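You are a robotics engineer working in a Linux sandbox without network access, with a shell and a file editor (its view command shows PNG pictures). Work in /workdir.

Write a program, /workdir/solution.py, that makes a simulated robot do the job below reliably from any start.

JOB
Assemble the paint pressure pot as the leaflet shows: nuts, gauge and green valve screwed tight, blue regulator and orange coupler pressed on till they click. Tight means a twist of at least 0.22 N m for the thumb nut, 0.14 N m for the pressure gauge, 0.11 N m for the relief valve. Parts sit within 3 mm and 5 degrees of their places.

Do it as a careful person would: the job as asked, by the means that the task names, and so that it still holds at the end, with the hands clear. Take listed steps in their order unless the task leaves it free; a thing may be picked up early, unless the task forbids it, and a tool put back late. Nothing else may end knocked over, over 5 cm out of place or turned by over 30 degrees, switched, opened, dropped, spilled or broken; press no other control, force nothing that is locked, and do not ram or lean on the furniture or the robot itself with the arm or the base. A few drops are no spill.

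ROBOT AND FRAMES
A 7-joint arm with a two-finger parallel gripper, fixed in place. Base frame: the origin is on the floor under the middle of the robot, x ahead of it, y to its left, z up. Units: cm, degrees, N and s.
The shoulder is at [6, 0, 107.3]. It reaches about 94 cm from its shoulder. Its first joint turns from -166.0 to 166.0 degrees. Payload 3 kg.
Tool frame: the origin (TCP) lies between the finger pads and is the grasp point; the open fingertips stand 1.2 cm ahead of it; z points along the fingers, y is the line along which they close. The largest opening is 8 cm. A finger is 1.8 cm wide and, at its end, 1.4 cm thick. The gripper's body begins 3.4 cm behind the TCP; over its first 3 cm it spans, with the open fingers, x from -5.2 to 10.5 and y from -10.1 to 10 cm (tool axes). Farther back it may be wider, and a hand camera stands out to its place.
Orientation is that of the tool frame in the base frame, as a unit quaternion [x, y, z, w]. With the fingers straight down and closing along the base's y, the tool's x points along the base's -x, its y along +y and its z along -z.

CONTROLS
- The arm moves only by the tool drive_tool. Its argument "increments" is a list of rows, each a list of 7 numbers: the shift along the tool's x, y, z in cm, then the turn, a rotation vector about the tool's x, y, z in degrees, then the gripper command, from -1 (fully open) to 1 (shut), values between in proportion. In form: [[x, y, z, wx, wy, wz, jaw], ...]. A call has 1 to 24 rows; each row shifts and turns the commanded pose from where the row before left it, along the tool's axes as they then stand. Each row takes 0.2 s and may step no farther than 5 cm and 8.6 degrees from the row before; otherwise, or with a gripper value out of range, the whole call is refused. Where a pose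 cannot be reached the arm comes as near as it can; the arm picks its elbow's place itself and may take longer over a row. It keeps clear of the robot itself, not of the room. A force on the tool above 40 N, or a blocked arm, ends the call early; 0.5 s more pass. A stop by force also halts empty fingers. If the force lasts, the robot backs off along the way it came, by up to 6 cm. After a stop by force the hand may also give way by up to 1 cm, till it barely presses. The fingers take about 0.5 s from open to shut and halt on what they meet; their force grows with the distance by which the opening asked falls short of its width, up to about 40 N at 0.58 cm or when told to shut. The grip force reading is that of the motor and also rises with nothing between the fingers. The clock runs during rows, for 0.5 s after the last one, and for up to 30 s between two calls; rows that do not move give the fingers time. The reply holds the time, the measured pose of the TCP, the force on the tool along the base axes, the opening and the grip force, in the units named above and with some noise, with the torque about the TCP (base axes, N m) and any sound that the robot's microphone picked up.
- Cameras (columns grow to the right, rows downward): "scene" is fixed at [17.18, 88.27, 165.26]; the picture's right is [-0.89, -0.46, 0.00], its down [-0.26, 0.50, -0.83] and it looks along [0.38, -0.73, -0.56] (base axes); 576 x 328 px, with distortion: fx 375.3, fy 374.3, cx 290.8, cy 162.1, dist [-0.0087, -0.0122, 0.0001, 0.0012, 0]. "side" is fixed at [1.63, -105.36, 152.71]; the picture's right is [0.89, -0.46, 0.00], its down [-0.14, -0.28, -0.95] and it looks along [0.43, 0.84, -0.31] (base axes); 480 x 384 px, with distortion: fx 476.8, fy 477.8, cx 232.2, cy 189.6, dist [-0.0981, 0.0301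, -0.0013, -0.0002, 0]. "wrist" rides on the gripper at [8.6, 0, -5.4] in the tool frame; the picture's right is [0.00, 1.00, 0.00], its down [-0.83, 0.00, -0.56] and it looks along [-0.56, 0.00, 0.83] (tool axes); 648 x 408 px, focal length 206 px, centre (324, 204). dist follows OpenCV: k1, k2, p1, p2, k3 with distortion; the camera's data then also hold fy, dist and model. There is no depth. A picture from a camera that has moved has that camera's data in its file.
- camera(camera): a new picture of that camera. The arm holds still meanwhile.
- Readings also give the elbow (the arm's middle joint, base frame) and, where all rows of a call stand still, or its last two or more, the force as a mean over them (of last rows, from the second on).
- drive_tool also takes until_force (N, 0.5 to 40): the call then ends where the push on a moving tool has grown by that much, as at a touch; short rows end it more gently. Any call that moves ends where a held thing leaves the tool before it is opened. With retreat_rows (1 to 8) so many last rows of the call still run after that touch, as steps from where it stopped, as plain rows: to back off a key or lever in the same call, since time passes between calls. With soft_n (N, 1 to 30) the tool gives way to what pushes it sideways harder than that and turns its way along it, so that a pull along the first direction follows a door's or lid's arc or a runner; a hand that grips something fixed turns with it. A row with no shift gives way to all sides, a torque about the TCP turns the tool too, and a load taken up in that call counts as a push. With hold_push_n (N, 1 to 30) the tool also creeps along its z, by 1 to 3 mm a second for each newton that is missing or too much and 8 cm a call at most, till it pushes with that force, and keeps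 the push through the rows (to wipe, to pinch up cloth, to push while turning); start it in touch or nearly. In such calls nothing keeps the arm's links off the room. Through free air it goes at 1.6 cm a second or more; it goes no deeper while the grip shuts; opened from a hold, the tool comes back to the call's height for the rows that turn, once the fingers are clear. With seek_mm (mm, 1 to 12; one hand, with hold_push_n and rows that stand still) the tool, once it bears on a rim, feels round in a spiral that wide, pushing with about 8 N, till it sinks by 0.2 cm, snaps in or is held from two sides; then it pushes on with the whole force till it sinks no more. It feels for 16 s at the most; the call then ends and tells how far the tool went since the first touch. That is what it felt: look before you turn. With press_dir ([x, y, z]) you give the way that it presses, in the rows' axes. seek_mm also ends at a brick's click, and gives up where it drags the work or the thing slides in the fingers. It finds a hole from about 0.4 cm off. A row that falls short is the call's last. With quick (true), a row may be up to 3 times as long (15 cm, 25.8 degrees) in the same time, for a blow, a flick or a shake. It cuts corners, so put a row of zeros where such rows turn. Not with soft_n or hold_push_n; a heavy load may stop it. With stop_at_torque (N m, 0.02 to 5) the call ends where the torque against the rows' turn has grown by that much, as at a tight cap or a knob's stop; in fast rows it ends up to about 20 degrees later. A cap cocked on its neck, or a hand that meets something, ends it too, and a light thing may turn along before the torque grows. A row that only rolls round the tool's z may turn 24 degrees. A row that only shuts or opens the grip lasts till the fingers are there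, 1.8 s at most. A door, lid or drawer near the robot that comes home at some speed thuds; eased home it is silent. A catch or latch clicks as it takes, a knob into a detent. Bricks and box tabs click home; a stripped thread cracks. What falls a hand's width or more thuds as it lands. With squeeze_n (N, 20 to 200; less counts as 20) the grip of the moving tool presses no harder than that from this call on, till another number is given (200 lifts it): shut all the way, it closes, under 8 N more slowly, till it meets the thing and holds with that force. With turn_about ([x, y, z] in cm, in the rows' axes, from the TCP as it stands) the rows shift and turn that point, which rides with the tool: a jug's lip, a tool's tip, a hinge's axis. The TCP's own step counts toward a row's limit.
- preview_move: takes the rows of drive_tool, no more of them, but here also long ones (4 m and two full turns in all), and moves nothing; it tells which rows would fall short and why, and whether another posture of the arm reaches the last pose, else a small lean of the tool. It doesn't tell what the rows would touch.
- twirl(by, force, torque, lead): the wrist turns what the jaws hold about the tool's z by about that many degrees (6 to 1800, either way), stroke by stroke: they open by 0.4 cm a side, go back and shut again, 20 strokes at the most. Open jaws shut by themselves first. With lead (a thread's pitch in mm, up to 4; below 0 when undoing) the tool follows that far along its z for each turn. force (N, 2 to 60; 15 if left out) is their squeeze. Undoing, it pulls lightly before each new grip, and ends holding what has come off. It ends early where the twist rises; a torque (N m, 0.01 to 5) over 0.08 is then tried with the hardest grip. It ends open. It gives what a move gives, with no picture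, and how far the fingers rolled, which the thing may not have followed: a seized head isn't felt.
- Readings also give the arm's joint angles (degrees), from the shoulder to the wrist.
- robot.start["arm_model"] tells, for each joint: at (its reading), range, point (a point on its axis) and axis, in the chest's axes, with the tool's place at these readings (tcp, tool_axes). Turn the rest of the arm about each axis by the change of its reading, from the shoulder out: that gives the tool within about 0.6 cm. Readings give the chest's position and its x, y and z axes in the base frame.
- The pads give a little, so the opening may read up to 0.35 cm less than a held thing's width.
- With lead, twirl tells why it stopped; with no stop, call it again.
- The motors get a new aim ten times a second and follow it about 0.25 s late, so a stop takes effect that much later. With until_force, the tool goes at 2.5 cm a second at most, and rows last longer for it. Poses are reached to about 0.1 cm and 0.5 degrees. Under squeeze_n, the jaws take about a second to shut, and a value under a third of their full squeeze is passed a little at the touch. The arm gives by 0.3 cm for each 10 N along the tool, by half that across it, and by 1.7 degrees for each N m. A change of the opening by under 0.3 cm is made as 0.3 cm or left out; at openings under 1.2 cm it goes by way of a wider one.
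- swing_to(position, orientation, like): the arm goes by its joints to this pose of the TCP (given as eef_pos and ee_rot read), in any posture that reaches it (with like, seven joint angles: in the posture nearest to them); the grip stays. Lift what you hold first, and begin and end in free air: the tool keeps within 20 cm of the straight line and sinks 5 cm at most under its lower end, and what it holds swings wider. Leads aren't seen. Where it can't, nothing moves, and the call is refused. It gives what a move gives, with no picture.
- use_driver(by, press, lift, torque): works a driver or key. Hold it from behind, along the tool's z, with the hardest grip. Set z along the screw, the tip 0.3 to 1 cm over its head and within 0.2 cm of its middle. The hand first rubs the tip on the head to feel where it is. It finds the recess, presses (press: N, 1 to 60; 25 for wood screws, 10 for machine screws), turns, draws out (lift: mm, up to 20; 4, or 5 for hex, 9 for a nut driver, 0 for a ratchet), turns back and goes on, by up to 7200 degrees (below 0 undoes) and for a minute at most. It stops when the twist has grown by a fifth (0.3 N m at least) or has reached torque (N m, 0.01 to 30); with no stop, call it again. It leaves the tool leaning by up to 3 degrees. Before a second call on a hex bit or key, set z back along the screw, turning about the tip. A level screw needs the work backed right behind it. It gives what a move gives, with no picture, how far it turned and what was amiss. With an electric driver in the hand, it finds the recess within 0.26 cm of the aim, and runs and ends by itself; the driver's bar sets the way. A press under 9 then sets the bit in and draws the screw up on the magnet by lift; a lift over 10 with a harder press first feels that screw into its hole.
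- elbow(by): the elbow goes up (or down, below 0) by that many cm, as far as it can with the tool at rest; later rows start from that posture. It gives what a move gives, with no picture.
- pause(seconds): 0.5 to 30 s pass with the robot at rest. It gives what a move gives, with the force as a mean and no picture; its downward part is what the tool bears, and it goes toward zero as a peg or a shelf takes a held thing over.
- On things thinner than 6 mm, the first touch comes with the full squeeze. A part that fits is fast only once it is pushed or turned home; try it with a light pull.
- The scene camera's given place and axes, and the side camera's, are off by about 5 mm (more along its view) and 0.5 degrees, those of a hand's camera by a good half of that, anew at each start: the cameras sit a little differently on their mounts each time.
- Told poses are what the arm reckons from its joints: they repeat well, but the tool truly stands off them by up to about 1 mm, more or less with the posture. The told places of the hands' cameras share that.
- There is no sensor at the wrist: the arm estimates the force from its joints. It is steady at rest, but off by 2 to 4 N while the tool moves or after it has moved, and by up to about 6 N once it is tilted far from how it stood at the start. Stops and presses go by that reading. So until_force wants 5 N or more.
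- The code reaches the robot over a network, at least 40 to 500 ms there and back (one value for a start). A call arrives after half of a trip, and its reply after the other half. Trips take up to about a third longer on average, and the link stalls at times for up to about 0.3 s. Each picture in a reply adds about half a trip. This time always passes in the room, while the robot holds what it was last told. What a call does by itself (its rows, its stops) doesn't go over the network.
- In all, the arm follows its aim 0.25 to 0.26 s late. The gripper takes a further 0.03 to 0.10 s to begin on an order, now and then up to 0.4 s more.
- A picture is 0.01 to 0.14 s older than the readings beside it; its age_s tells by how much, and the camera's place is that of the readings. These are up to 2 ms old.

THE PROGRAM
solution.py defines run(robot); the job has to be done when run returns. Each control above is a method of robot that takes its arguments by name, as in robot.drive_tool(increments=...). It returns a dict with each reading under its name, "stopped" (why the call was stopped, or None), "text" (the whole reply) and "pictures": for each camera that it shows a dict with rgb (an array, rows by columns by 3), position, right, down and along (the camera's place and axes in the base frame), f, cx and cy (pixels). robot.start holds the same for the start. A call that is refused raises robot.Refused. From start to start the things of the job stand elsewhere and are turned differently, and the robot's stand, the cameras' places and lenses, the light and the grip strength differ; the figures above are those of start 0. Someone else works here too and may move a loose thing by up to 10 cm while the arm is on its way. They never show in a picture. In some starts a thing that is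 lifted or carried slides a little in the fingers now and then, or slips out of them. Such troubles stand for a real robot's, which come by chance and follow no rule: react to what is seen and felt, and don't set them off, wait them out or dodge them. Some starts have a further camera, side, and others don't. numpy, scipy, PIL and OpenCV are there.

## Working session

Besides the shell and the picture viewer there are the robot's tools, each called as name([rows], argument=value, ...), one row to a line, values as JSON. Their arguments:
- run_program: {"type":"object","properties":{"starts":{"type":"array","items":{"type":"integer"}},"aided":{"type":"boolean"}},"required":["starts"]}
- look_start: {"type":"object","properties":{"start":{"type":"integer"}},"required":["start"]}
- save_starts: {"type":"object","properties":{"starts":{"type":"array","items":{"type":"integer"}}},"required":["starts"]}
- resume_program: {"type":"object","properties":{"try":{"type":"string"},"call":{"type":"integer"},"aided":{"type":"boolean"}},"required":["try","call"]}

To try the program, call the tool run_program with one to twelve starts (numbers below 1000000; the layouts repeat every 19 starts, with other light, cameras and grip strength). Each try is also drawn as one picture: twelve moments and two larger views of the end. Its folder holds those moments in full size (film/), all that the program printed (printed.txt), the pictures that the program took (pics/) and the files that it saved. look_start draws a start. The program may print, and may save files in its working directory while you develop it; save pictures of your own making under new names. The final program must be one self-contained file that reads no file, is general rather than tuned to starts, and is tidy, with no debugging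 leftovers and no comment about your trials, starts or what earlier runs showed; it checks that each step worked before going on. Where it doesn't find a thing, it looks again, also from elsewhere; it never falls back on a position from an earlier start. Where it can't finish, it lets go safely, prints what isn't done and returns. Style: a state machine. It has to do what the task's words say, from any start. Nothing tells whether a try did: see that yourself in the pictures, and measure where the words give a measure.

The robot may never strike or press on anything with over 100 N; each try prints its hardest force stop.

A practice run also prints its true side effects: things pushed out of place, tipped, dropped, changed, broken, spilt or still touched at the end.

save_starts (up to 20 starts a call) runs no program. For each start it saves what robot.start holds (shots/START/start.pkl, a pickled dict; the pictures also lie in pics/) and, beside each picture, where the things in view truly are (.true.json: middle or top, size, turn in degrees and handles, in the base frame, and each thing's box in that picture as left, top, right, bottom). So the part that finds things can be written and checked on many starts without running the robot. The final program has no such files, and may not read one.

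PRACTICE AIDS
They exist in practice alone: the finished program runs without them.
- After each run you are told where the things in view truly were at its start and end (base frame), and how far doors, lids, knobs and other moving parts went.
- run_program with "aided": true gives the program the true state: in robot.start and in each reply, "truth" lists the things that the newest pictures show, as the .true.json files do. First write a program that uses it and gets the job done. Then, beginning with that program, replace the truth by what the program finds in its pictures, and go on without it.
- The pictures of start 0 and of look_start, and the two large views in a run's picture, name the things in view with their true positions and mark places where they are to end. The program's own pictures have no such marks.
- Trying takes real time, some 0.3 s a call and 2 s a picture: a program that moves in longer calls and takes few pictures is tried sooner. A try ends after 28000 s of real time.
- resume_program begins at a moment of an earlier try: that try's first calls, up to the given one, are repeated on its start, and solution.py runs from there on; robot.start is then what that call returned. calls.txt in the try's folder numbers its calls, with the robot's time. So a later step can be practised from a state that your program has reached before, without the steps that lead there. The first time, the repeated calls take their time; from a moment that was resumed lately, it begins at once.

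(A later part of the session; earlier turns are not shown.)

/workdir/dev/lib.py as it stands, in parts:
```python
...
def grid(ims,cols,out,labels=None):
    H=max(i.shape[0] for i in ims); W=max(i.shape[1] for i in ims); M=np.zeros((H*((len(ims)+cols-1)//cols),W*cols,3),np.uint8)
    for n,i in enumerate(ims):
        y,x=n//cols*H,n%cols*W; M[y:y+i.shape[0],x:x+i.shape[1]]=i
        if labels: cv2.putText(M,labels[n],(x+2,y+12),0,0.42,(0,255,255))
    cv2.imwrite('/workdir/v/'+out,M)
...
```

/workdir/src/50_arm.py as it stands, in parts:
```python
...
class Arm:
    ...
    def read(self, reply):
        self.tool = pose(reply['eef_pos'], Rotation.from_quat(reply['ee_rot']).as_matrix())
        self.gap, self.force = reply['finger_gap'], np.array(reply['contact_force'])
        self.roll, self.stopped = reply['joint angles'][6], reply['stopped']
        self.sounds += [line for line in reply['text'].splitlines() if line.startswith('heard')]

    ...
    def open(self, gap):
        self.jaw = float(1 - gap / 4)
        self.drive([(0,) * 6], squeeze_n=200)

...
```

```bash
cd /workdir; sed -n 1,330p src/70_machine.py
```

```text
# ---------------------------------------------------------------- the state machine

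LEVELS = (0.0, POT_HEIGHT + 1.0, POT_HEIGHT + 2.9)      # over the board, at which a dropped part may come to rest
SURVEY_PLACES = [(0, 29, 4), (0, -29, 4), (12, -32, 4), (-6, -22, 4), (-6, 22, 4), (12, 32, 4)]
SEARCH_PLACES = [(0, 0, 0), (-10, 0, 0)] + [(x, side * y, 0) for x, y in ((-7, 17), (-7, 34), (10, 32), (24, 34))
                                            for side in (-1, 1)]


class State(Enum):
    FIND_POT = auto()
    CALIBRATE = auto()
    SURVEY = auto()
    CHOOSE = auto()
    SEARCH = auto()
    EXAMINE = auto()
    APPROACH = auto()
    MAKE_ROOM = auto()
    GRASP = auto()
    CARRY = auto()
    REFIND_POT = auto()
    INSERT = auto()
    START_THREAD = auto()
    SCREW = auto()
    TIGHTEN = auto()
    SNUG = auto()
    REGRIP = auto()
    RELEASE = auto()
    PRESS = auto()
    VERIFY = auto()
    CENTRE = auto()
    RETRIEVE = auto()
    SET_DOWN = auto()
    RECOVER = auto()
    FINISH = auto()


class Progress:
    """How far the present step of the leaflet has got."""

    MOST_TRIES = 24

    def __init__(self):
        self.tries = 0          # fresh starts and troubles
        self.misses = 0         # times that the part did not go in
        self.failed = []        # tool poses that did not work
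        self.part = None        # the loose part that is to be used
        self.grip = None        # how it is taken
        self.held = None        # its pose in the tool frame, while it is held
        self.askew = False      # it has tipped in the hand
        self.goal = None        # its pose when seated
        self.let_go = None      # the tool's pose and the part's in it, when it was let go on its seat
        self.offsets = []       # by which it was seen to lie off the middle of its seat
        self.last_seen = None   # where to begin a search for it
        self.views = None       # the views that are left of that search
        self.turned = 0.0       # degrees screwed in
        self.fast = False       # it was felt to be tight or heard to click


class Assembly:
    """Each state is a method of the same name that returns the next state."""

    def __init__(self, robot):
        self.robot, self.arm = robot, Arm(robot)
        self.camera = Camera()
        self.home = self.arm.tool
        self.world = self.plan = None
        self.now = Progress()
        self.troubles = (Trouble, robot.Refused, ValueError, cv2.error)     # the last two: a view with nothing to fit

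    def run(self):
        state = State.FIND_POT
        while state:
            try:
                state = getattr(self, state.name.lower())()
            except self.troubles as trouble:
                print(f'{state.name}: {trouble}')
                self.now.tries += 1
                state = State.RECOVER if self.now.tries <= Progress.MOST_TRIES else State.FINISH

    # ------------------------------------------------------------ shared by the states

    @property
    def left(self):
        return STEPS[len(self.world.done):] if self.world else STEPS

    @property
    def step(self):
        return self.left[0]

    @property
    def kind(self):
        return self.step.kind

    def in_hand(self):
        """What is held, as a list of bodies."""
        return [] if self.now.held is None else [(self.kind.shape, self.arm.tool @ self.now.held)]

    def load(self):
        return np.empty((0, 3)) if self.now.held is None else carried(self.now.held, self.kind.shape.skin(2.5))

    def height(self):
        """How far what is held stands over its seat."""
        return (self.arm.tool @ self.now.held)[2, 3] - self.now.goal[2, 3]

    def look(self):
        picture = self.robot.camera(camera='wrist')['pictures']['wrist']
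        sight = Sight(self.camera, picture, self.arm.tool, self.arm.gap)
        self.arm.tool = sight.tool
        return sight

    def travel(self, goal):
        self.arm.move(*self.plan.route(goal, self.load()), goal)

    def look_at(self, target, turn=0):
        """A picture of the target, or None if there is no place to take it from."""
        viewpoint = self.plan.viewpoint(target, turn, self.load())
        if viewpoint is None:
            return None
        self.travel(viewpoint)
        return self.look()

    def take_hold(self, squeeze, anyhow=False):
        """Close the jaws gently, and harder only once they are on the part."""
        self.arm.shut(min(squeeze, 30))
        if self.arm.empty or not (anyhow or abs(self.arm.gap - self.kind.width) < 0.35):
            raise Trouble(f'the jaws closed to {self.arm.gap} cm, not on the {self.kind.name}')
        if squeeze > 30:
            self.arm.shut(squeeze)

    # ------------------------------------------------------------ getting to know the place

    def find_pot(self):
        """Look round till something like the pot shows, and check that from above."""
        arm, height = self.arm, self.home[2, 3]
        for turn in (0, 35, 70, 35, 0, -35, -70, -35):
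            self.camera.balance(self.look().hand_colour(), HAND_COLOUR)
            found = search_pot(self.look(), POT, height - np.arange(14, 42, 3))
            if found.support >= 0.5:
                centre = found.frame[:3, 3]
                above = centre + polar(-3, arm.azimuth(centre), max(height - centre[2], 19))
                arm.move(*[arm.drawn_in(downward(above, arm.azimuth(centre), -12))] * 2)
                found = search_pot(sight := self.look(), POT, [centre[2]])
                if found.support >= 0.4:
                    self.camera.balance(np.median(sight.flange_colours(found.frame), 0), FLANGE_COLOUR)
                    found = search_pot(self.look(), POT, [centre[2]])
                if found.support >= 0.75:
                    self.settle_on(found.frame)
                    return State.CALIBRATE
            azimuth = arm.azimuth(self.home[:3, 3]) + turn
            arm.move(*[downward(arm.shoulder + polar(42, azimuth, height - arm.shoulder[2]), azimuth)] * 2)
        print('The pot is nowhere to be seen.')
        return State.FINISH

    def settle_on(self, pot):
        self.world = World(pot)
        self.plan = Planner(self.arm, self.world)

    def calibrate(self):
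        """Four views of the pot give its pose, the camera's true seat on the hand and its colour cast."""
        centre, sights = self.world.pot[:3, 3], []
        azimuth = self.arm.azimuth(centre)
        for out, up, turn, lean in ((-2, 16, 0, -15), (1, 11, -70, 0), (-3, 8, 0, 20), (1, 11, 80, 0)):
            self.travel(self.arm.drawn_in(downward(centre + polar(out, azimuth, up), azimuth + turn, lean)))
            sights.append(self.look())
        self.camera.correction = np.eye(4)
        start = shifted(towards_red(sights, centre + 0.8 * UP), -0.8 * UP)
        found = fit(sights, POT, start, (2, 2, 2, 0, 0, 10), spans=(12, 6, 3, 2, 2),
                    camera_leeway=(0.3, 0.3, 0.3, 0.4, 0.4, 0.4))
        if found.support < 0.8:
            self.camera.correction, self.world = np.eye(4), None
            raise Trouble('the views of the pot do not agree')
        steel = np.median(np.vstack([sight.flange_colours(found.frame) for sight in sights]), 0)
        self.camera.balance(steel, FLANGE_COLOUR)
        self.settle_on(found.frame)
        return State.SURVEY

    def survey(self):
        """Find the parts on both sides of the pot; while any is missing, look from other sides."""
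        world = self.world
        for turn, target in itertools.product((0, 80, -60), SURVEY_PLACES):
            if sight := self.look_at(carried(world.board, target), turn):
                world.update(sight)
                for kind in KINDS.values():
                    world.search(sight, kind, world.floor + kind.stand.height)
            if not world.missing():
                break
        world.note_stands()
        return State.CHOOSE

    def refind_pot(self):
        """The pot is not where it was: look for it from above."""
        world = self.world
        shape, place = world.landmark()
        top = world.pot @ place
        hang = max(self.load()[:, 2], default=1.2)
        for offset in ((0, 0), (-3, 14), (-3, -14), (-12, 0)):
            above = top[:3, 3] + world.board[:3, :3] @ (*offset, hang + 12)
            self.travel(self.arm.drawn_in(pose(above, self.arm.tool[:3, :3])))
            sight = self.look()
            found = search_pot(sight, shape, [top[2, 3]], self.in_hand())
            if found.support >= LEAST_SUPPORT and abs(found.frame[2, 3] - top[2, 3]) < 1.5:
                world.pot = shifted(found.frame, (top[2, 3] - found.frame[2, 3]) * UP) @ inverse(place)
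                if world.follow_pot(sight, self.in_hand()):
                    return State.CARRY if self.in_hand() else State.REGRIP if self.now.turned else State.VERIFY
        raise Trouble('the pot is out of sight')

    # ------------------------------------------------------------ fetching a part

    def choose(self):
        now, world = self.now, self.world
        if not self.left or now.tries > Progress.MOST_TRIES:
            return State.FINISH
        if self.kind in world.missing():
            return State.SEARCH
        now.part = min((part for part in world.loose if part.kind is self.kind),
                       key=lambda part: (part.sure, apart(part.frame, world.pot) + 10 * part.refusals))
        if not now.part.sure:
            return State.EXAMINE
        now.tries, now.last_seen, now.views = now.tries + 1, now.part.middle, None
        return State.APPROACH

    def search(self):
        """Look round the part's last place, then over the pot and all of the board, at last on the bench too."""
        world, now = self.world, self.now
        if now.views is None:
            last = world.pot[:3, 3] if now.last_seen is None else now.last_seen
            places = sorted(carried(world.board, SEARCH_PLACES), key=lambda place: np.linalg.norm(place - last))
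            now.views = [(0, last), (90, last), *itertools.product((0, 110), places)]
        while now.views:
            turn, place = now.views.pop(0)
            if sight := self.look_at(np.array([*place[:2], world.floor + 3]), turn):
                world.update(sight)
                for level in LEVELS + (-BENCH_DEPTH,) * (turn > 90):
                    world.search_lost(sight, self.kind, world.floor + level)
                if self.kind not in world.missing():
                    return State.CHOOSE
        print(f'A {self.kind.name} is nowhere to be seen.')
        return State.FINISH

    def examine(self):
        """Look at a doubtful part from three sides."""
        part = self.now.part
        views = (self.look_at(part.middle, turn) for turn in (0, 75, -70, 150, 35))
        sights = list(itertools.islice(filter(None, views), 3))
        if sights:
            self.world.confirm(sights, part)
        else:
            self.world.loose.remove(part)
        return State.CHOOSE

    def approach(self):
        """Go over the part and see that it is still there."""
        now = self.now
        now.grip = self.plan.grasp(now.part, self.step, now.failed)
        if now.grip is None:
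            return State.MAKE_ROOM
        self.arm.jaw = 1 - now.grip.opening / 4
        now.failed.append(now.grip.tool)
        self.travel(self.arm.drawn_in(self.off_grip(STAND_OFF + 5)))
        now.failed.pop()
        return State.GRASP if self.keeps_still(1.0) else State.CHOOSE

    def off_grip(self, distance):
        return shifted(self.now.grip.tool, distance * self.now.grip.way)

    def keeps_still(self, limit):
        """Look at the chosen part, and move the grip with it. False if it is gone or the grip no longer suits."""
        now, before = self.now, self.now.part.frame
        self.world.update(self.look(), now.part)
        if now.part not in self.world.loose or np.abs(now.part.frame - before)[:3, 3].max() > limit:
            return False
        now.grip = now.grip._replace(tool=now.part.frame @ inverse(before) @ now.grip.tool)
        return self.plan.crowding(self.off_grip(0.1), now.grip.opening, self.world.bodies()) < np.inf

    def make_room(self):
        """The hand does not get at the part. If the pot is in the way, slide that aside a little."""
        arm, world = self.arm, self.world
        touch, shift = self.plan.push(self.now.part)
        if touch is None:
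            self.now.part.refusals += 1
            raise Trouble(f'there is no room to grip the {self.kind.name}')
        arm.shut(200)
        self.travel(shifted(touch, -2 * unit(shift)))
        arm.feel(shifted(touch, shift), step=0.3, force=arm.SHOVE)
        world.pot = shifted(world.pot, max((arm.tool - touch)[:3, 3] @ unit(shift), 0) * unit(shift))
        arm.follow([shifted(arm.tool, -2 * unit(shift))])
        self.now.part.sure = False
        sight = self.look_at(world.pot[:3, 3])
        return State.CHOOSE if sight and world.follow_pot(sight) else State.REFIND_POT

    def grasp(self):
        arm, now, kind, part = self.arm, self.now, self.kind, self.now.part
        now.failed.append(now.grip.tool)
        self.travel(self.off_grip(STAND_OFF))
        if not self.keeps_still(0.8):
            return State.CHOOSE
        if arm.feel(self.off_grip(0.6)):
            raise Trouble('the fingers met something')
        if arm.feel(now.grip.tool, step=0.15):
            arm.move(shifted(arm.tool, 0.1 * UP))
        rough = now.grip.detours == ROUGH
        self.take_hold(30 if rough else kind.squeeze, rough)
        held, gap = inverse(arm.tool) @ part.frame, arm.gap
        held[1, 3] = (inverse(now.grip.tool) @ part.frame)[1, 3]    # the jaws centre what they close on
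        snagged = arm.feel(shifted(arm.tool, kind.lift * now.grip.way), force=arm.SNAG)
        if snagged or arm.empty or (arm.gap < gap - 0.4 and not rough):
            if not arm.empty:
                arm.feel(now.grip.tool, step=0.3)
            raise Trouble(f'the {kind.name} did not come up with the hand')
        now.failed.pop()
        self.world.loose.remove(part)
        now.held, now.misses, now.askew = held, 0, False
        return State.SET_DOWN if now.grip.detours else State.CARRY

    def carry(self):
        """Take the part over its seat, and measure both in one picture."""
        now, world = self.now, self.world
        goal = self.plan.placing(self.step, now.held, now.failed)[1]
        if goal is None:
            return State.SET_DOWN
        turn = inverse(world.seat(self.step)) @ goal
        self.travel(shifted(goal, (self.kind.entry + HOVER) * UP) @ inverse(now.held))
        sight = self.look()
        if not self.measure_held(sight):
            now.askew = True
            raise Trouble(f'the {self.kind.name} does not sit in the hand as it should')
        if not world.follow_pot(sight, self.in_hand()):
            now.tries += 1
            return State.REFIND_POT if now.tries <= Progress.MOST_TRIES else State.FINISH
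        now.goal = world.seat(self.step) @ turn
```

```bash
cd /workdir; sed -n 330,650p src/70_machine.py
```

```text
        now.goal = world.seat(self.step) @ turn
        if self.kind.thread and self.arm.slant(now.goal @ inverse(now.held)) > 12:
            return State.SET_DOWN
        return State.INSERT

    def measure_held(self, sight):
        """Fit the part in the hand, where it may have slid down or turned."""
        kind, frame = self.kind, sight.tool @ self.now.held
        about = pose(sight.tool[:3, 3], spin(bearing(sight.tool[:3, 1]) - 90))
        if kind.large:
            leeway, spans = (0.3, 0.2, 0.3, 3, 3, 4), (10, 5, 3, 2)
        else:
            leeway, spans = (0.08, 0.1, 0.3, 0.6, 0.4 if kind.stand is BLOCK else 1.5, kind.period / 9), (5, 3, 2)
        slides = np.arange(0.3, -min(1 + kind.grip / 10, 2.3), -0.3)
        changes = [(0.0, pose())] + [(0.04, pose(slide * UP)) for slide in slides]
        changes += [(0.1, pose(axes=rotation((0, angle, 0)))) for angle in (-12, -6, -3, 3, 6, 12)]
        changes += [(0.06, pose(axes=spin(angle))) for angle in (-12, -6, 6, 12) if kind.large]
        fits = []
        for doubt, change in changes:
            found = fit([sight], kind.shape, about @ change @ inverse(about) @ frame, leeway, (), spans, about)
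            fits.append(found._replace(support=found.support - doubt))
        found = best_of(fits)
        if found.support >= 0.4:
            self.now.held = inverse(sight.tool) @ found.frame
        return found.support >= 0.4

    def set_down(self):
        """Put the part on the board to take it afresh: upright if the grip allows it, or else on its side."""
        arm, now, kind = self.arm, self.now, self.kind
        tilts = [tilt(now.part.frame)] if now.grip.detours == ROUGH else [0, kind.lying]
        tool = self.plan.free_spot(self.step, now.held, tilts)
        if tool is None:
            raise Trouble(f'there is no free place for the {kind.name}')
        into_block = kind.stand is BLOCK and tilt(tool @ now.held) < 20
        self.travel(shifted(tool, kind.lift * UP))
        if not arm.feel(shifted(tool, 1.0 * UP)):
            arm.feel(shifted(tool, -0.3 * UP), step=0.12, force=arm.LIGHT_TOUCH)
        elif into_block:
            arm.seek()
            arm.feel(shifted(arm.tool, (tool[2, 3] - arm.tool[2, 3]) * UP))
        if arm.empty:
            raise Trouble(f'the {kind.name} has left the hand')
        now.part, now.held = Part(kind, arm.tool @ now.held, sure=False), None
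        now.last_seen = now.part.middle
        self.world.loose.append(now.part)
        arm.let_go()
        arm.feel(arm.tool @ pose(-STAND_OFF * UP))
        return State.CHOOSE

    # ------------------------------------------------------------ fitting it

    def insert(self):
        arm, now, kind = self.arm, self.now, self.kind
        if kind.keyed:
            now.goal = now.goal @ pose(axes=spin((0, 0.6, -0.6)[now.misses % 3]))
        tool = now.goal @ inverse(now.held)
        now.misses += 1
        for over in (1.1, 0.85, 0.6, 0.35):
            if arm.feel(shifted(tool, (kind.entry + over) * UP)):
                raise Trouble(f'the {kind.name} met something over its seat')
            error = inverse(now.goal) @ arm.tool @ now.held
            if over < 1 and np.linalg.norm(error[:2, 3]) + kind.keyed * STUD_CIRCLE * abs(error[1, 0]) < 0.05:
                break
        lowest, hanging = self.plan.lowest(self.step, tool), arm.force[2]
        end = lowest - 0.25 * (lowest == kind.rest)
        slack = min(0.3, (kind.entry - kind.rest) / 2)
        self.sink((max(kind.entry - 0.5, end), end + 0.6, end), hanging)
        if self.height() > lowest + slack:
            arm.seek()
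            if apart(arm.tool, tool) < 0.7:
                self.sink((end + 0.6, end), hanging)
        if self.height() > lowest + slack + 0.15 or apart(arm.tool, tool) > 0.7:
            now.failed.append(tool)
            raise Trouble(f'the {kind.name} does not go in')
        if kind.wall:
            arm.creep(tool[:3, 3])
        return State.START_THREAD if kind.thread else State.RELEASE

    def sink(self, heights, hanging):
        """Lower what is held straight down through these heights over its seat, till it bears on something."""
        arm = self.arm
        for height in heights:
            drop = self.height() - height
            if arm.force[2] > hanging + 4:
                return
            if drop > 0.05:
                step, force = (0.4, arm.TOUCH) if drop > 1.6 else (0.1, arm.LIGHT_TOUCH)
                if arm.feel(shifted(arm.tool, -drop * UP), step=step, force=force):
                    return

    def start_thread(self):
        """Turn the part about its own axis without letting go, and try it with a light pull."""
        arm, now = self.arm, self.now
        axis, roll, pitch = pose((arm.tool @ now.held)[:3, 3]), arm.roll, self.kind.thread.pitch
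        arm.follow([axis @ pose(-(0.08 + pitch * angle / 360) * UP, spin(-angle)) @ inverse(axis) @ arm.tool
                    for angle in np.arange(0, arm.roll_range[1] - 12 - roll, 8)], stop_at_torque=0.4)
        turned, before = arm.roll - roll, arm.tool
        arm.feel(shifted(before, 0.6 * UP), step=0.1)
        if arm.tool[2, 3] - before[2, 3] > 0.4:
            raise Trouble('the thread did not take')
        now.turned = turned
        now.goal = pose((*(before @ now.held)[:2, 3], now.goal[2, 3]))
        now.held = None
        arm.move(before)
        return State.SCREW

    def on_thread(self):
        """The upright tool pose on the part that is being screwed in, with the wrist's roll as it stands."""
        kind = self.kind
        height = kind.grip + max(kind.rest - kind.thread.pitch * self.now.turned / 360, 0)
        return downward(self.now.goal[:3, 3] + height * UP, self.arm.heading(self.arm.tool)[1])

    def screw(self):
        """Long strokes with a light grip, till about half a turn is left."""
        arm, now, thread = self.arm, self.now, self.kind.thread
        while (left := 360 * thread.turns - 130 - now.turned) > 60:
            arm.open(self.kind.opening)
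            arm.turn(-min(thread.stroke, arm.roll - arm.roll_range[0] - 15))
            arm.move(self.on_thread())
            self.take_hold(20)
            roll = arm.roll
            arm.turn(min(left, arm.roll_range[1] - 12 - roll), stop_at_torque=0.35)
            now.turned += arm.roll - roll
            if arm.stopped and arm.roll - roll < 60:
                break
        return State.TIGHTEN

    def tighten(self):
        arm, kind = self.arm, self.kind
        arm.open(kind.opening)
        arm.turn(-kind.thread.stroke / 2 if arm.roll > 0 else 0)
        for _ in range(5):
            arm.move(self.on_thread())
            arm.twirl(240, kind.thread)
            if arm.gap < kind.width - 0.5:
                raise Trouble(f'the {kind.name} is not between the jaws')
            if 'rose to the torque' in (arm.stopped or ''):
                return State.SNUG
        raise Trouble(f'the {kind.name} does not come tight')

    def snug(self):
        """The twist is only an estimate, so add a short, slow turn; the pads slip before it gets too hard."""
        arm, thread = self.arm, self.kind.thread
        if arm.roll > arm.roll_range[1] - 65:
            arm.turn(-thread.stroke / 4)
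        arm.move(self.on_thread())
        self.take_hold(thread.squeeze)
        arm.turn(48, step=4, stop_at_torque=2 * thread.torque)
        self.now.fast = True
        return State.RELEASE

    def regrip(self):
        """After trouble with a part on its thread: see whether it is still there, and go back to it."""
        arm, now = self.arm, self.now
        sight = self.look()
        if not self.world.follow_pot(sight):
            return State.REFIND_POT
        if self.seated(sight, self.kind.rest + 0.3) is None:
            now.turned = 0
            return State.CHOOSE
        now.goal = self.world.seat(self.step)
        self.travel(shifted(self.on_thread(), STAND_OFF * UP))
        if arm.feel(self.on_thread()):
            raise Trouble('the fingers met something')
        return State.SCREW

    def release(self):
        arm, now = self.arm, self.now
        if now.held is not None:
            now.goal = pose((*(arm.tool @ now.held)[:2, 3], now.goal[2, 3]))
            now.let_go, now.held = (arm.tool, now.held), None
        now.last_seen = self.world.seat(self.step)[:3, 3]
        arm.open(self.kind.opening)
        arm.rise(STAND_OFF + 0.5)
        return State.PRESS if self.kind.clicks else State.VERIFY

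    def press(self):
        """Push on the part's top with a fingertip, harder each time, till it clicks."""
        arm, now = self.arm, self.now
        top = now.goal[:3, 3] + (self.kind.shape.height + self.kind.rest) * UP
        touch = downward(top + 1.2 * UP, arm.heading(arm.tool)[1]) @ pose((0, 0.55, 0))
        arm.shut(200)
        arm.move(shifted(touch, 1.0 * UP))
        arm.sounds.clear()
        for force, step in ((24, 0.1), (36, 0.1), (38, 0.25), (38, 0.5)):
            arm.move(shifted(touch, 0.4 * UP))
            arm.follow([shifted(touch, -2.0 * UP)], step, until_force=force)
            depth = touch[2, 3] - arm.tool[2, 3]
            arm.follow([shifted(arm.tool, 1.0 * UP)])
            now.fast = any('snap' in sound or 'click' in sound for sound in arm.sounds)
            if now.fast or depth > 0.8:
                break
        arm.rise(2)
        arm.open(self.kind.opening)
        if not now.fast:
            raise Trouble(f'the {self.kind.name} did not click')
        return State.VERIFY

    def seated(self, sight, highest=0.3):
        """The part's pose if the picture shows it on its seat, no higher over it than given; else None."""
        kind, seat = self.kind, self.world.seat(self.step)
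        lean, turn = 2 * kind.large, min(kind.period / 6, 12)
        fits = []
        for start in kind.turnings(seat):
            for over, spans in ((0.0, (3, 2)), (0.0, (6, 3, 2)), (highest + 0.6, (6, 3, 2))):
                found = fit([sight], kind.shape, shifted(start, over * UP), (0.2, 0.2, 0.15, lean, lean, turn),
                            self.world.assembly(), spans)
                fits.append(found._replace(support=found.support - 0.1 * bool(over)))
        frame, support, _ = best_of(fits)
        flat = kind.shape.height < 1     # even when cocked, a ring shows much of a seated one's outline
        clear = support >= max(0.45, flat * (0.85 - 0.07 * self.now.tries))
        placed = apart(frame, seat) < 0.3 + 0.3 * kind.large and frame[2, 3] - seat[2, 3] < highest
        return frame if clear and placed and tilt(frame) < 2.5 else None

    def verify(self):
        """Look at the part on its seat, if need be from other sides."""
        world, now, step, kind = self.world, self.now, self.step, self.kind
        for turn in (0 if kind.wall else None, 40, 150):
            target = np.array([*world.seat(step)[:2, 3], world.pot[2, 3] - 2])
            sight = self.look() if turn is None else self.look_at(target, turn)
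            if not sight or not (kind.keyed or world.follow_pot(sight, [(kind.shape, world.seat(step))])):
                continue
            frame = self.seated(sight)
            if frame is None and not (now.fast and turn):
                continue
            if kind.wall and apart(frame, world.seat(step)) > 0.11 + 0.01 * len(now.offsets) ** 2:
                now.offsets.append((frame - world.seat(step))[:3, 3] * (1, 1, 0))
                return State.CENTRE
            world.done.append(step)
            world.follow_pot(sight)
            self.now = Progress()
            print(f'Done: {step.title}.')
            return State.CHOOSE
        raise Trouble(f'the {kind.name} is not on its seat')

    def back_to(self, tool):
        """Lower the open hand to a grip on the pot."""
        self.travel(shifted(tool, STAND_OFF * UP))
        if self.arm.feel(shifted(tool, 0.6 * UP)) or self.arm.feel(tool, step=0.15):
            self.arm.move(shifted(self.arm.tool, 0.1 * UP))

    def centre(self):
        """Take a ring or cup where it was let go, and slide it to the middle of its seat."""
        arm, now, kind = self.arm, self.now, self.kind
        if now.let_go is None:
            held = inverse(downward((0, kind.wall, kind.grip), 0))
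            tool = self.plan.placing(self.step, held)[1] @ inverse(held)
            now.let_go = shifted(tool, now.offsets[-1] + self.plan.lowest(self.step, tool) * UP), held
        tool, held = now.let_go
        self.back_to(tool)
        arm.creep(tool[:3, 3])
        self.take_hold(20)
        arm.creep(tool[:3, 3] - now.offsets[-1])
        now.let_go = arm.tool, held
        return State.RELEASE

    def retrieve(self):
        """Take the part again where it was let go, as it does not sit right."""
        arm, now = self.arm, self.now
        (tool, held), now.let_go = now.let_go, None
        self.back_to(tool)
        self.take_hold(self.kind.squeeze)
        now.held = inverse(arm.tool) @ tool @ held
        arm.rise(self.kind.entry + HOVER)
        return State.CARRY

    # ------------------------------------------------------------ trouble, and the end

    def recover(self):
        """Get the hand into free air, and take up the step where it can be taken up."""
        arm, now = self.arm, self.now
        if self.world is None:
            arm.move(arm.drawn_in(shifted(arm.tool, (self.home[2, 3] - arm.tool[2, 3]) * UP)))
            return State.FIND_POT
        arm.wait()
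        dropped = now.held is not None and arm.empty
        if dropped:
            now.last_seen, now.held = carried(arm.tool @ now.held, self.kind.shape.middle), None
        if now.held is None:
            if now.part:
                now.part.sure = False
            arm.let_go(self.kind.opening)
            arm.rise(STAND_OFF, now.grip.way if now.grip else UP)
            if dropped and not (self.kind.thread or self.kind.clicks):
                if apart(pose(now.last_seen), self.world.seat(self.step)) < 4:
                    return State.VERIFY     # it may have fallen into place
            return State.REGRIP if now.turned else State.RETRIEVE if now.let_go else State.CHOOSE
        if now.goal is not None and apart(arm.tool @ now.held, now.goal) < 3:
            if arm.feel(shifted(arm.tool, max(self.kind.entry + HOVER - self.height(), 0.5) * UP), force=arm.SNAG):
                now.held, now.turned = None, 90.0 * bool(self.kind.thread)      # the pot holds it fast
                return State.RECOVER
        afresh = now.askew or now.grip.detours or now.misses >= 4 or now.tries % 6 == 0
        return State.SET_DOWN if afresh else State.CARRY

    def finish(self):
        """Let go of whatever is held, clear the hand and report."""
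        for action in (self.put_away, self.withdraw):
            try:
                action()
            except self.troubles as trouble:
                print(f'FINISH: {trouble}')
        print('Not done: ' + '; '.join(step.title for step in self.left) if self.left else 'The pot is assembled.')

    def put_away(self):
        if self.now.held is not None and not self.arm.empty:
            self.set_down()

    def withdraw(self):
        if self.left:
            self.now.held = None
            self.arm.let_go(self.kind.opening)
        self.arm.rise(STAND_OFF)
        if self.world:
            self.travel(self.home)


def run(robot):
    Assembly(robot).run()
```

```bash
cd /workdir; cat dev/lib.py dev/t17.py dev/build.py dev/trace.py; cat dev/lg.sh dev/fl.sh; ls runs/036_start203 runs/037_start203; ls runs/037_start203/pics | wc -l; ls runs/036_start203/pics | tail -30
```

```text
import glob,pickle,sys,time,os
for _f in sorted(glob.glob('/workdir/src/[0-8]*.py')): exec(compile(open(_f).read(),_f,'exec'))
np.set_printoptions(precision=3,suppress=True,linewidth=170)
def load(f): return pickle.load(open(f,'rb'))
def told_of(pic): return pose(pic['position'],Rotation.from_matrix(np.array([pic['right'],pic['down'],pic['along']],float).T).as_matrix())
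def frozen(c): c.learn=lambda *a:None; return c
def cam_of(files):
    c=Camera()
    for f in files:
        d=load(f); c.learn(pose(*d['pose'][:2]),told_of(d['pictures']['wrist']))
    return frozen(c)
def sight(cam,f):
    d=load(f); s=Sight(cam,d['pictures']['wrist'],None,d['pose'][2]); s.truth=d.get('truth',[]); s.name=f; s.raw=d['pictures']['wrist']['rgb']; return s
def overlay(s,items,crop=None,k=3,mask=False,size=None):
    pts=np.vstack([s.project(carried(fr,sh.skin())) for sh,fr,_ in items]) if crop is None else None
    if crop is None:
        lo=np.clip(pts.min(0)-12,0,s.size-20); hi=np.clip(pts.max(0)+12,lo+20,s.size); crop=(*lo.astype(int),*hi.astype(int))
    l,t,r,b=crop
    if size: k=size/max(r-l,b-t)
    im=cv2.resize(np.ascontiguousarray(s.raw[t:b,l:r,::-1]),None,fx=k,fy=k,interpolation=cv2.INTER_CUBIC)
    P=lambda u:tuple(int(v) for v in ((u-(l,t)+0.5)*k).round())
    for sh,fr,oth in items:
        e=s.edges(sh,fr,oth,2); u=s.project(e.points); err=np.abs(((u-e.pixels)*e.normals).sum(1))
        for a,w,x in zip(u,e.weights,err): cv2.circle(im,P(a),1,(0,255,0) if w>0.2 and x<1.3 else (255,0,255),-1)
    if mask:
        m=s.fingers.copy(); m[int(s.last_row):]=1
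        for c in cv2.findContours(m,cv2.RETR_LIST,cv2.CHAIN_APPROX_SIMPLE)[0]: cv2.polylines(im,[np.array([P(p[0]) for p in c])],True,(0,255,255))
    return np.ascontiguousarray(im[::-1,::-1])
def grid(ims,cols,out,labels=None):
    H=max(i.shape[0] for i in ims); W=max(i.shape[1] for i in ims); M=np.zeros((H*((len(ims)+cols-1)//cols),W*cols,3),np.uint8)
    for n,i in enumerate(ims):
        y,x=n//cols*H,n%cols*W; M[y:y+i.shape[0],x:x+i.shape[1]]=i
        if labels: cv2.putText(M,labels[n],(x+2,y+12),0,0.42,(0,255,255))
    cv2.imwrite('/workdir/v/'+out,M)
import json
NAMES = dict(lid='pot lid', gasket='lid gasket', liner='pot liner', regulator='air regulator', gauge='pressure gauge', valve='relief valve', coupler='hose coupler', tube='pickup tube', nut='thumb nut', washer='brass washer')
def pic_of(png):
    j=json.load(open(png[:-3]+'json')); j['rgb']=np.ascontiguousarray(cv2.imread(png)[...,::-1]); return j
def shots(run):
    """dict call number -> Sight with .truth .state .snap .world"""
    run=glob.glob(f'/workdir/runs/{run}')[0]; S=load(run+'/shots.pkl'); P=[p for p in sorted(glob.glob(run+'/pics/*_wrist.png'),key=lambda p:int(os.path.basename(p).split('_')[0])) if not os.path.basename(p).startswith('000')]; out={}
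    for d,p in zip(S,P[len(P)-len(S):]):
        pic=pic_of(p); n=d['snap']; cam=frozen(Camera()); cam.offset=n.get('offset',np.zeros(3)); cam.mount,cam.correction,cam.gains=n['mount'],n['correction'],n['gains']
        s=Sight(cam,pic,None,d['gap']); s.truth,s.state,s.snap,s.raw,s.n,s.world=d['truth'],d['state'],n,pic['rgb'],d['n'],None
        if n['pot'] is not None:
            w=s.world=World(n['pot']); w.board=n['board']; w.done=STEPS[:n['done']]; w.furniture=[(Box(a,b),f) for a,b,f in n['furniture']]; w.loose=[Part(KINDS[k],f) for k,f,su in n['loose']]
            s.step=STEPS[min(n['done'],13)]
        out[d['n']]=s
    return out
def true_of(s,kind,near):
    T=[t for t in s.truth if NAMES[kind.name] in t['name']]
    return min(T,key=lambda t:np.linalg.norm(np.subtract(t['centre'],near))) if T else None
exec(open('/workdir/dev/lib.py').read())
def crop(run,n):
    im=cv2.imread(f'/workdir/runs/{run}/pics/{n:03d}_wrist.png')[60:360,204:444]
    return np.ascontiguousarray(cv2.resize(im,None,fx=1.35,fy=1.35,interpolation=cv2.INTER_CUBIC)[::-1,::-1])
run=sys.argv[1]; N=[int(a) for a in sys.argv[2:]]
grid([crop(run,n) for n in N],4,'t17.png',[str(n) for n in N])
"""build.py [final | dev | resume RUN CALL]"""
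import sys,glob,pickle,base64
src=''.join(open(f).read() for f in sorted(glob.glob('/workdir/src/[0-8]*.py')))
if sys.argv[1]!='final':
    t=open('/workdir/dev/trace.py').read()
    if sys.argv[1]=='resume':
        P=pickle.load(open(f'/workdir/runs/{sys.argv[2]}/points.pkl','rb')); print({k:v['done'] for k,v in P.items()})
        t=t.replace('RESUME = None','RESUME = %r'%base64.b64encode(pickle.dumps(P[int(sys.argv[3])])))
    src+=t
    if sys.argv[1] not in ('dev','resume'): src+=open(f'/workdir/dev/{sys.argv[1]}.py').read()
else: src=src.rstrip()+'\n'
open('/workdir/solution.py','w').write(src); compile(src,'s','exec'); print(len(src.splitlines()),'lines')


# ---------------------------------------------------------------- development tracing (not part of the final program)
import base64, copy, pickle, time, traceback
RESUME = None
_log = open('log.txt', 'w', buffering=1)
np.set_printoptions(precision=2, suppress=True, linewidth=200)
_print = print
def print(*a):
    _print(*a, file=_log)
    if not str(a[0]).startswith('Done'): _print(_spy.n, ' '.join(map(str, a))[:(70 if 'Traceback' not in str(a) and 'File' not in str(a) else 900)])
def note(*a): _print('      ', *a, file=_log)
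def brief(frame): return f'{frame[:3, 3]} yaw {bearing(frame[:3, 0]):.1f} tilt {tilt(frame):.1f}'

class Spy:
    def __init__(s, robot):
        s.r, s.Refused, s.start, s.n, s.t, s.shots, s.truth = robot, robot.Refused, robot.start, 0, 0, [], robot.start.get('truth', [])
    def __getattr__(s, name):
        def call(**kw):
            rep = getattr(s.r, name)(**kw); s.n += 1; s.t = rep.get('t', s.t)
            rows = np.array(kw.pop('increments', [[0] * 7]))
            if name == 'camera':
                s.truth = rep.get('truth', []); note(f'#{s.n} picture')
            else:
                note(f'#{s.n} t{s.t:.0f} {name[:5]} n{len(rows)} d{rows[:, :3].sum(0)} r{rows[:, 3:6].sum(0).round()} j{rows[-1, 6]:.2f}', *[f'{k}={v}' for k, v in kw.items() if k != 'press_dir'],
                     '->', rep['eef_pos'], 'F', rep['contact_force'], 'M', rep['moment'], 'gap', rep['finger_gap'], 'J7', rep['joint angles'][6], rep['stopped'] or '', *[l for l in rep['text'].splitlines() if l.startswith('heard')])
            return rep
        return call

NAMES = dict(lid='pot lid', gasket='lid gasket', liner='pot liner', regulator='air regulator', gauge='pressure gauge', valve='relief valve', coupler='hose coupler', tube='pickup tube', nut='thumb nut', washer='brass washer')
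def against(kind, frame):
    c = carried(frame, kind.shape.middle)
    T = [t for t in _spy.truth if NAMES[kind.name] in t['name']]
    if not T: return ''
    t = min(T, key=lambda t: np.linalg.norm(c - t['centre']))
    return f"| minus true {c - t['centre']} yaw {wrapped(bearing(frame[:3, 0]) - 90 - t['yaw'], kind.period or 360) if kind.period else 0:.1f} true tilt {t['tilt']}"

class Traced(Assembly):
    def look(s):
        sight = super().look()
        sight.number = _spy.n
        _spy.shots.append(dict(n=_spy.n, state=s.at, truth=_spy.truth, gap=s.arm.gap, snap=s.snapshot()))
        return sight
    def snapshot(s, pairs=False):
        w = s.world
        return dict(offset=s.camera.offset, pairs=s.camera.pairs[:40] if pairs else None, mount=s.camera.mount, correction=s.camera.correction, gains=s.camera.gains, home=s.home, jaw=s.arm.jaw, n=_spy.n,
                    start={k: _spy.start[k] for k in ('arm_model', 'chest position')},
                    pot=w and w.pot, board=w and w.board, done=w and len(w.done), held=s.now.held, goal=s.now.goal,
                    furniture=w and [(b.middle - b.half, b.middle + b.half, f) for b, f in w.furniture], loose=w and [(p.kind.name, p.frame, 1) for p in w.loose])
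    def measure_held(s, sight):
        before = s.now.held; ok = super().measure_held(sight)
        note('held', ok, 'change', (sight.tool @ s.now.held)[:3, 3] - (sight.tool @ before)[:3, 3], rotation_vector(before[:3, :3].T @ s.now.held[:3, :3]), brief(sight.tool @ s.now.held), against(s.kind, sight.tool @ s.now.held))
        return ok
    def keeps_still(s, limit):
        ok = super().keeps_still(limit)
        note('part', ok, brief(s.now.part.frame), against(s.kind, s.now.part.frame))
        return ok
    def seated(s, sight, *a):
        f = super().seated(sight, *a)
        P = [t for t in _spy.truth if 'pot body' in t['name']]; G = [t for t in _spy.truth if NAMES[s.kind.name] in t['name']]
        note('seated', f is not None, 'seat', against(s.kind, s.world.seat(s.step)), *(['OFF', s.kind.name, (f - s.world.pot)[:2, 3], 'true', np.subtract(G[0]['centre'], P[0]['centre'])[:2]] if f is not None and s.kind.wall and P and G else []))
        return f

def _traced(name):
    def state(s):
        s.at = name
        if name == 'choose' and not s.now.tries:
            _points[_spy.n] = s.snapshot(True); pickle.dump(_points, open('points.pkl', 'wb')); pickle.dump(_spy.shots, open('shots.pkl', 'wb'))
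        _print(f'== {name} {s.left[0].title if s.left else ""} (after #{_spy.n}, t {_spy.t:.0f}, cpu {time.process_time():.0f})', file=_log)
        result = getattr(Assembly, name)(s)
        if name in ('examine', 'search') and s.left:
            note('KNOWN', *[f'{int(p.sure)} {carried(inverse(s.world.board), p.middle).round(1)} tilt {tilt(p.frame):.0f} {against(p.kind, p.frame)};' for p in s.world.loose if p.kind is s.kind and (not p.sure or np.linalg.norm(p.middle - s.now.part.middle) < 8)])
        if name == 'approach' and s.now.grip: note('GRIP detours', s.now.grip.detours, f'opening {s.now.grip.opening:.1f} slant {s.arm.slant(s.now.grip.tool):.0f} way', s.now.grip.way)
        if name == 'set_down': note(f'PUT tilt {tilt(s.now.part.frame):.0f} at', carried(inverse(s.world.board), s.now.part.middle))
        return result
    return state
for _state in State: setattr(Traced, _state.name.lower(), _traced(_state.name.lower()))
_fit = fit
def fit(sights, shape, frame, *a, **kw):
    found = _fit(sights, shape, frame, *a, **kw)
    caller = traceback.extract_stack(limit=4)
    if {f.name for f in caller} & {'follow_pot', 'seated', 'calibrate'}:
        note('fit', [k for k, v in globals().items() if v is shape][0], brief(found.frame), 'moved', found.frame[:3, 3] - frame[:3, 3], f'support {found.support:.2f} count {found.count}')
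    return found
_points = {}

def run(robot):
    global _spy
    _spy = Spy(robot)
    if RESUME:
        d = pickle.loads(base64.b64decode(RESUME)); _spy.n = d['n']
        _spy.start = dict(_spy.drive_tool(increments=[[0] * 6 + [d['jaw']]]), **d['start'])
    job = Traced(_spy)
    if RESUME:
        job.camera.mount, job.camera.correction, job.camera.gains, job.home, job.arm.jaw = d['mount'], d['correction'], d['gains'], d['home'], d['jaw']
        job.camera.pairs, job.camera.offset = d['pairs'], d['offset']
        w = job.world = World(d['pot']); job.plan = Planner(job.arm, w); w.board = d['board']; w.done = STEPS[:d['done']]
        w.furniture = [(Box(a, b), f) for a, b, f in d['furniture']]; w.loose = [Part(KINDS[n], f) for n, f, su in d['loose']]
        job.find_pot = lambda: State.CHOOSE
    try:
        job.run()
    except Exception:
        print(traceback.format_exc()[-900:])
    pickle.dump(_spy.shots, open('shots.pkl', 'wb'))
    _print('calls', _spy.n, 't', round(_spy.t), 'cpu', round(time.process_time()))
# lg.sh RUN from to : compact log between two call numbers
python3 - "$@" <<'P'
import sys,re,glob
f=glob.glob(f'/workdir/runs/{sys.argv[1]}/log.txt')[0]; a,b=int(sys.argv[2]),int(sys.argv[3]); n=0
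for l in open(f):
    l=l.strip(); m=re.match(r'#(\d+)',l)
    if m: n=int(m.group(1))
    if not a<=n<=b or l.endswith('picture'): continue
    l=re.sub(r'stopped in row (\d+): the force on the tool changed.*?tool got',r'TOUCH\1',l); l=re.sub(r' \(after.*','',l)
    l=l.replace('until_force','uf').replace('drive ','').replace('minus true','-T').replace('support','s').replace('squeeze_n','sq').replace(', ',' ')
    l=re.sub(r' r\[[-0. ]*\]','',l); l=re.sub(r' d\[[-0. ]*\]','',l); l=re.sub(r'\s+',' ',l).replace('[ ','[').replace(' ]',']')
    if len(sys.argv)<5: l=re.sub(r' M \[.*?\]','',l)
    l=re.sub(r' t\d+ ',' ',l); l=re.sub(r' j-?\d\.\d\d','',l); l=re.sub(r'(?<![\d])0\.(\d)',r'.\1',l)
    if l.startswith('fit'): l=re.sub(r'\[.*?\] yaw','yaw',l,count=1)
    print(l[:230])
P
# fl.sh RUN from to : flow only
bash /workdir/dev/lg.sh $1 $2 $3 | grep -v "^fit\|^part True\|^== \(choose\|recover\|approach\|grasp\|examine\)" | awk '/^#/ { if ($0 ~ /TOUCH|stopped|sq=30|heard|seek/) {sub(/ d\[[^]]*\]/,""); sub(/ r\[[^]]*\]/,""); sub(/ J7 [-0-9.]*/,""); print substr($0,1,120)}; next } /^==/ {print $1,$2; next} {print substr($0,1,170)}' | sed 's/ yaw .0 true tilt/ tt/g'
runs/036_start203:
calls.txt
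film
film.png
pics
printed.txt
solution.py

runs/037_start203:
calls.txt
film
film.png
log.txt
pics
points.pkl
printed.txt
shots.pkl
solution.py
140
673_wrist.json
673_wrist.png
676_wrist.json
676_wrist.png
678_wrist.json
678_wrist.png
680_wrist.json
680_wrist.png
682_wrist.json
682_wrist.png
684_wrist.json
684_wrist.png
686_wrist.json
686_wrist.png
688_wrist.json
688_wrist.png
691_wrist.json
691_wrist.png
694_wrist.json
694_wrist.png
696_wrist.json
696_wrist.png
698_wrist.json
698_wrist.png
700_wrist.json
700_wrist.png
702_wrist.json
702_wrist.png
704_wrist.json
704_wrist.png
```

```bash
cd /workdir; cat runs/036_start203/printed.txt; sed -n 465,530p runs/036_start203/calls.txt | cut -c1-260
```

```text
Done: gasket on the flange.
Done: liner into the pot.
Done: lid on, red hole over the pin.
Done: washer 1 on its stud.
Done: washer 2 on its stud.
Done: washer 3 on its stud.
Done: thumb nut 1 screwed tight.
Done: thumb nut 2 screwed tight.
Done: thumb nut 3 screwed tight.
Done: green relief valve screwed tight.
Done: pressure gauge screwed tight.
INSERT: the tube does not go in
INSERT: the tube does not go in
INSERT: the tube does not go in
INSERT: the tube does not go in
VERIFY: the tube is not on its seat
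RETRIEVE: stopped in row 3: the force on the tool changed by as much as was asked; the commanded pose now lies on the row's line, as far along as the tool got
A tube is nowhere to be seen.
Not done: pickup tube through the lid; orange coupler clicked on; blue regulator clicked on
465 997.2 s drive_tool
466 1014.5 s drive_tool
467 1015.7 s drive_tool
468 1017.1 s drive_tool
469 1019.8 s drive_tool
470 1024.7 s drive_tool
471 1027.5 s drive_tool
472 1030.6 s drive_tool
473 1031.8 s drive_tool
474 1034.3 s drive_tool
475 1037.9 s drive_tool
476 1038.1 s camera
477 1041.5 s drive_tool
478 1041.7 s camera
479 1047.1 s drive_tool
480 1047.3 s camera
481 1050.7 s drive_tool
482 1050.9 s camera
483 1055.3 s drive_tool
484 1055.5 s camera
485 1060.8 s drive_tool
486 1061.1 s camera
487 1064.4 s drive_tool
488 1064.6 s camera
489 1068.4 s drive_tool
490 1068.7 s camera
491 1072.8 s drive_tool
492 1073.1 s camera
493 1077.9 s drive_tool
494 1078.2 s camera
495 1081.2 s drive_tool
496 1081.5 s camera
497 1085.0 s drive_tool
498 1085.3 s camera
499 1089.0 s drive_tool
500 1089.2 s camera
501 1092.6 s drive_tool
502 1092.8 s camera
503 1096.5 s drive_tool
504 1096.8 s camera
505 1102.8 s drive_tool
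506 1103.1 s camera
507 1108.8 s drive_tool
508 1109.1 s camera
509 1112.4 s drive_tool
510 1112.6 s camera
511 1117.9 s drive_tool
512 1118.2 s camera
513 1124.5 s drive_tool
514 1127.7 s drive_tool
515 1127.9 s camera
516 1129.4 s drive_tool
517 1129.7 s camera
518 1132.0 s drive_tool
519 1133.5 s drive_tool
520 1135.1 s drive_tool
521 1136.5 s drive_tool
522 1139.8 s drive_tool
523 1145.1 s drive_tool
524 1145.3 s camera
525 1146.6 s drive_tool
526 1148.2 s drive_tool
527 1149.9 s drive_tool
528 1153.1 s drive_tool
529 1158.7 s drive_tool
530 1160.6 s drive_tool
```

```bash
cd /workdir; ls runs/036_start203/pics | grep png | sed 's/_wrist.png//' | tr '\n' ' ' | cut -c1-900; echo; cat > dev/t18.py <<'E'
exec(open('/workdir/dev/lib.py').read())
def crop(run,n):
    im=cv2.imread(f'/workdir/runs/{run}/pics/{n:03d}_wrist.png')[130:300,284:364]
    return np.ascontiguousarray(cv2.resize(im,None,fx=3.6,fy=3.6,interpolation=cv2.INTER_CUBIC)[::-1,::-1])
run=sys.argv[1]; N=[int(a) for a in sys.argv[2:]]
grid([crop(run,n) for n in N],6,'t18.png',[str(n) for n in N])
E
python3 dev/t18.py 036_start203 481 492 502 515 583; sed -n 405,465p runs/036_start203/calls.txt | awk '{printf "%s:%s ", $1,$4}'
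```

```text
000_scene.png 000_side.png 000 001 002 004 005 008 010 013 015 018 021 024 026 034 046 049 051 059 072 074 077 086 098 100 103 111 121 123 125 134 143 145 147 156 164 166 168 175 236 238 240 247 305 307 309 315 377 379 381 388 422 424 426 433 470 472 474 481 492 502 515 533 535 537 539 541 543 545 548 550 552 554 556 558 560 562 564 566 568 570 574 576 583 593 595 598 614 616 618 620 622 624 626 628 631 633 635 637 639 641 643 645 647 649 651 653 656 659 662 665 667 669 671 673 676 678 680 682 684 686 688 691 694 696 698 700 702 704 

405:drive_tool 406:drive_tool 407:drive_tool 408:drive_tool 409:twirl 410:drive_tool 411:drive_tool 412:drive_tool 413:drive_tool 414:drive_tool 415:drive_tool 416:camera 417:drive_tool 418:camera 419:drive_tool 420:camera 421:drive_tool 422:drive_tool 423:drive_tool 424:drive_tool 425:drive_tool 426:drive_tool 427:camera 428:drive_tool 429:drive_tool 430:drive_tool 431:drive_tool 432:drive_tool 433:drive_tool 434:drive_tool 435:drive_tool 436:drive_tool 437:camera 438:drive_tool 439:drive_tool 440:drive_tool 441:drive_tool 442:drive_tool 443:drive_tool 444:drive_tool 445:drive_tool 446:drive_tool 447:camera 448:drive_tool 449:drive_tool 450:drive_tool 451:drive_tool 452:drive_tool 453:drive_tool 454:drive_tool 455:drive_tool 456:drive_tool 457:drive_tool 458:drive_tool 459:camera 460:drive_tool 461:drive_tool 462:drive_tool 463:drive_tool 464:drive_tool 465:drive_tool 
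```

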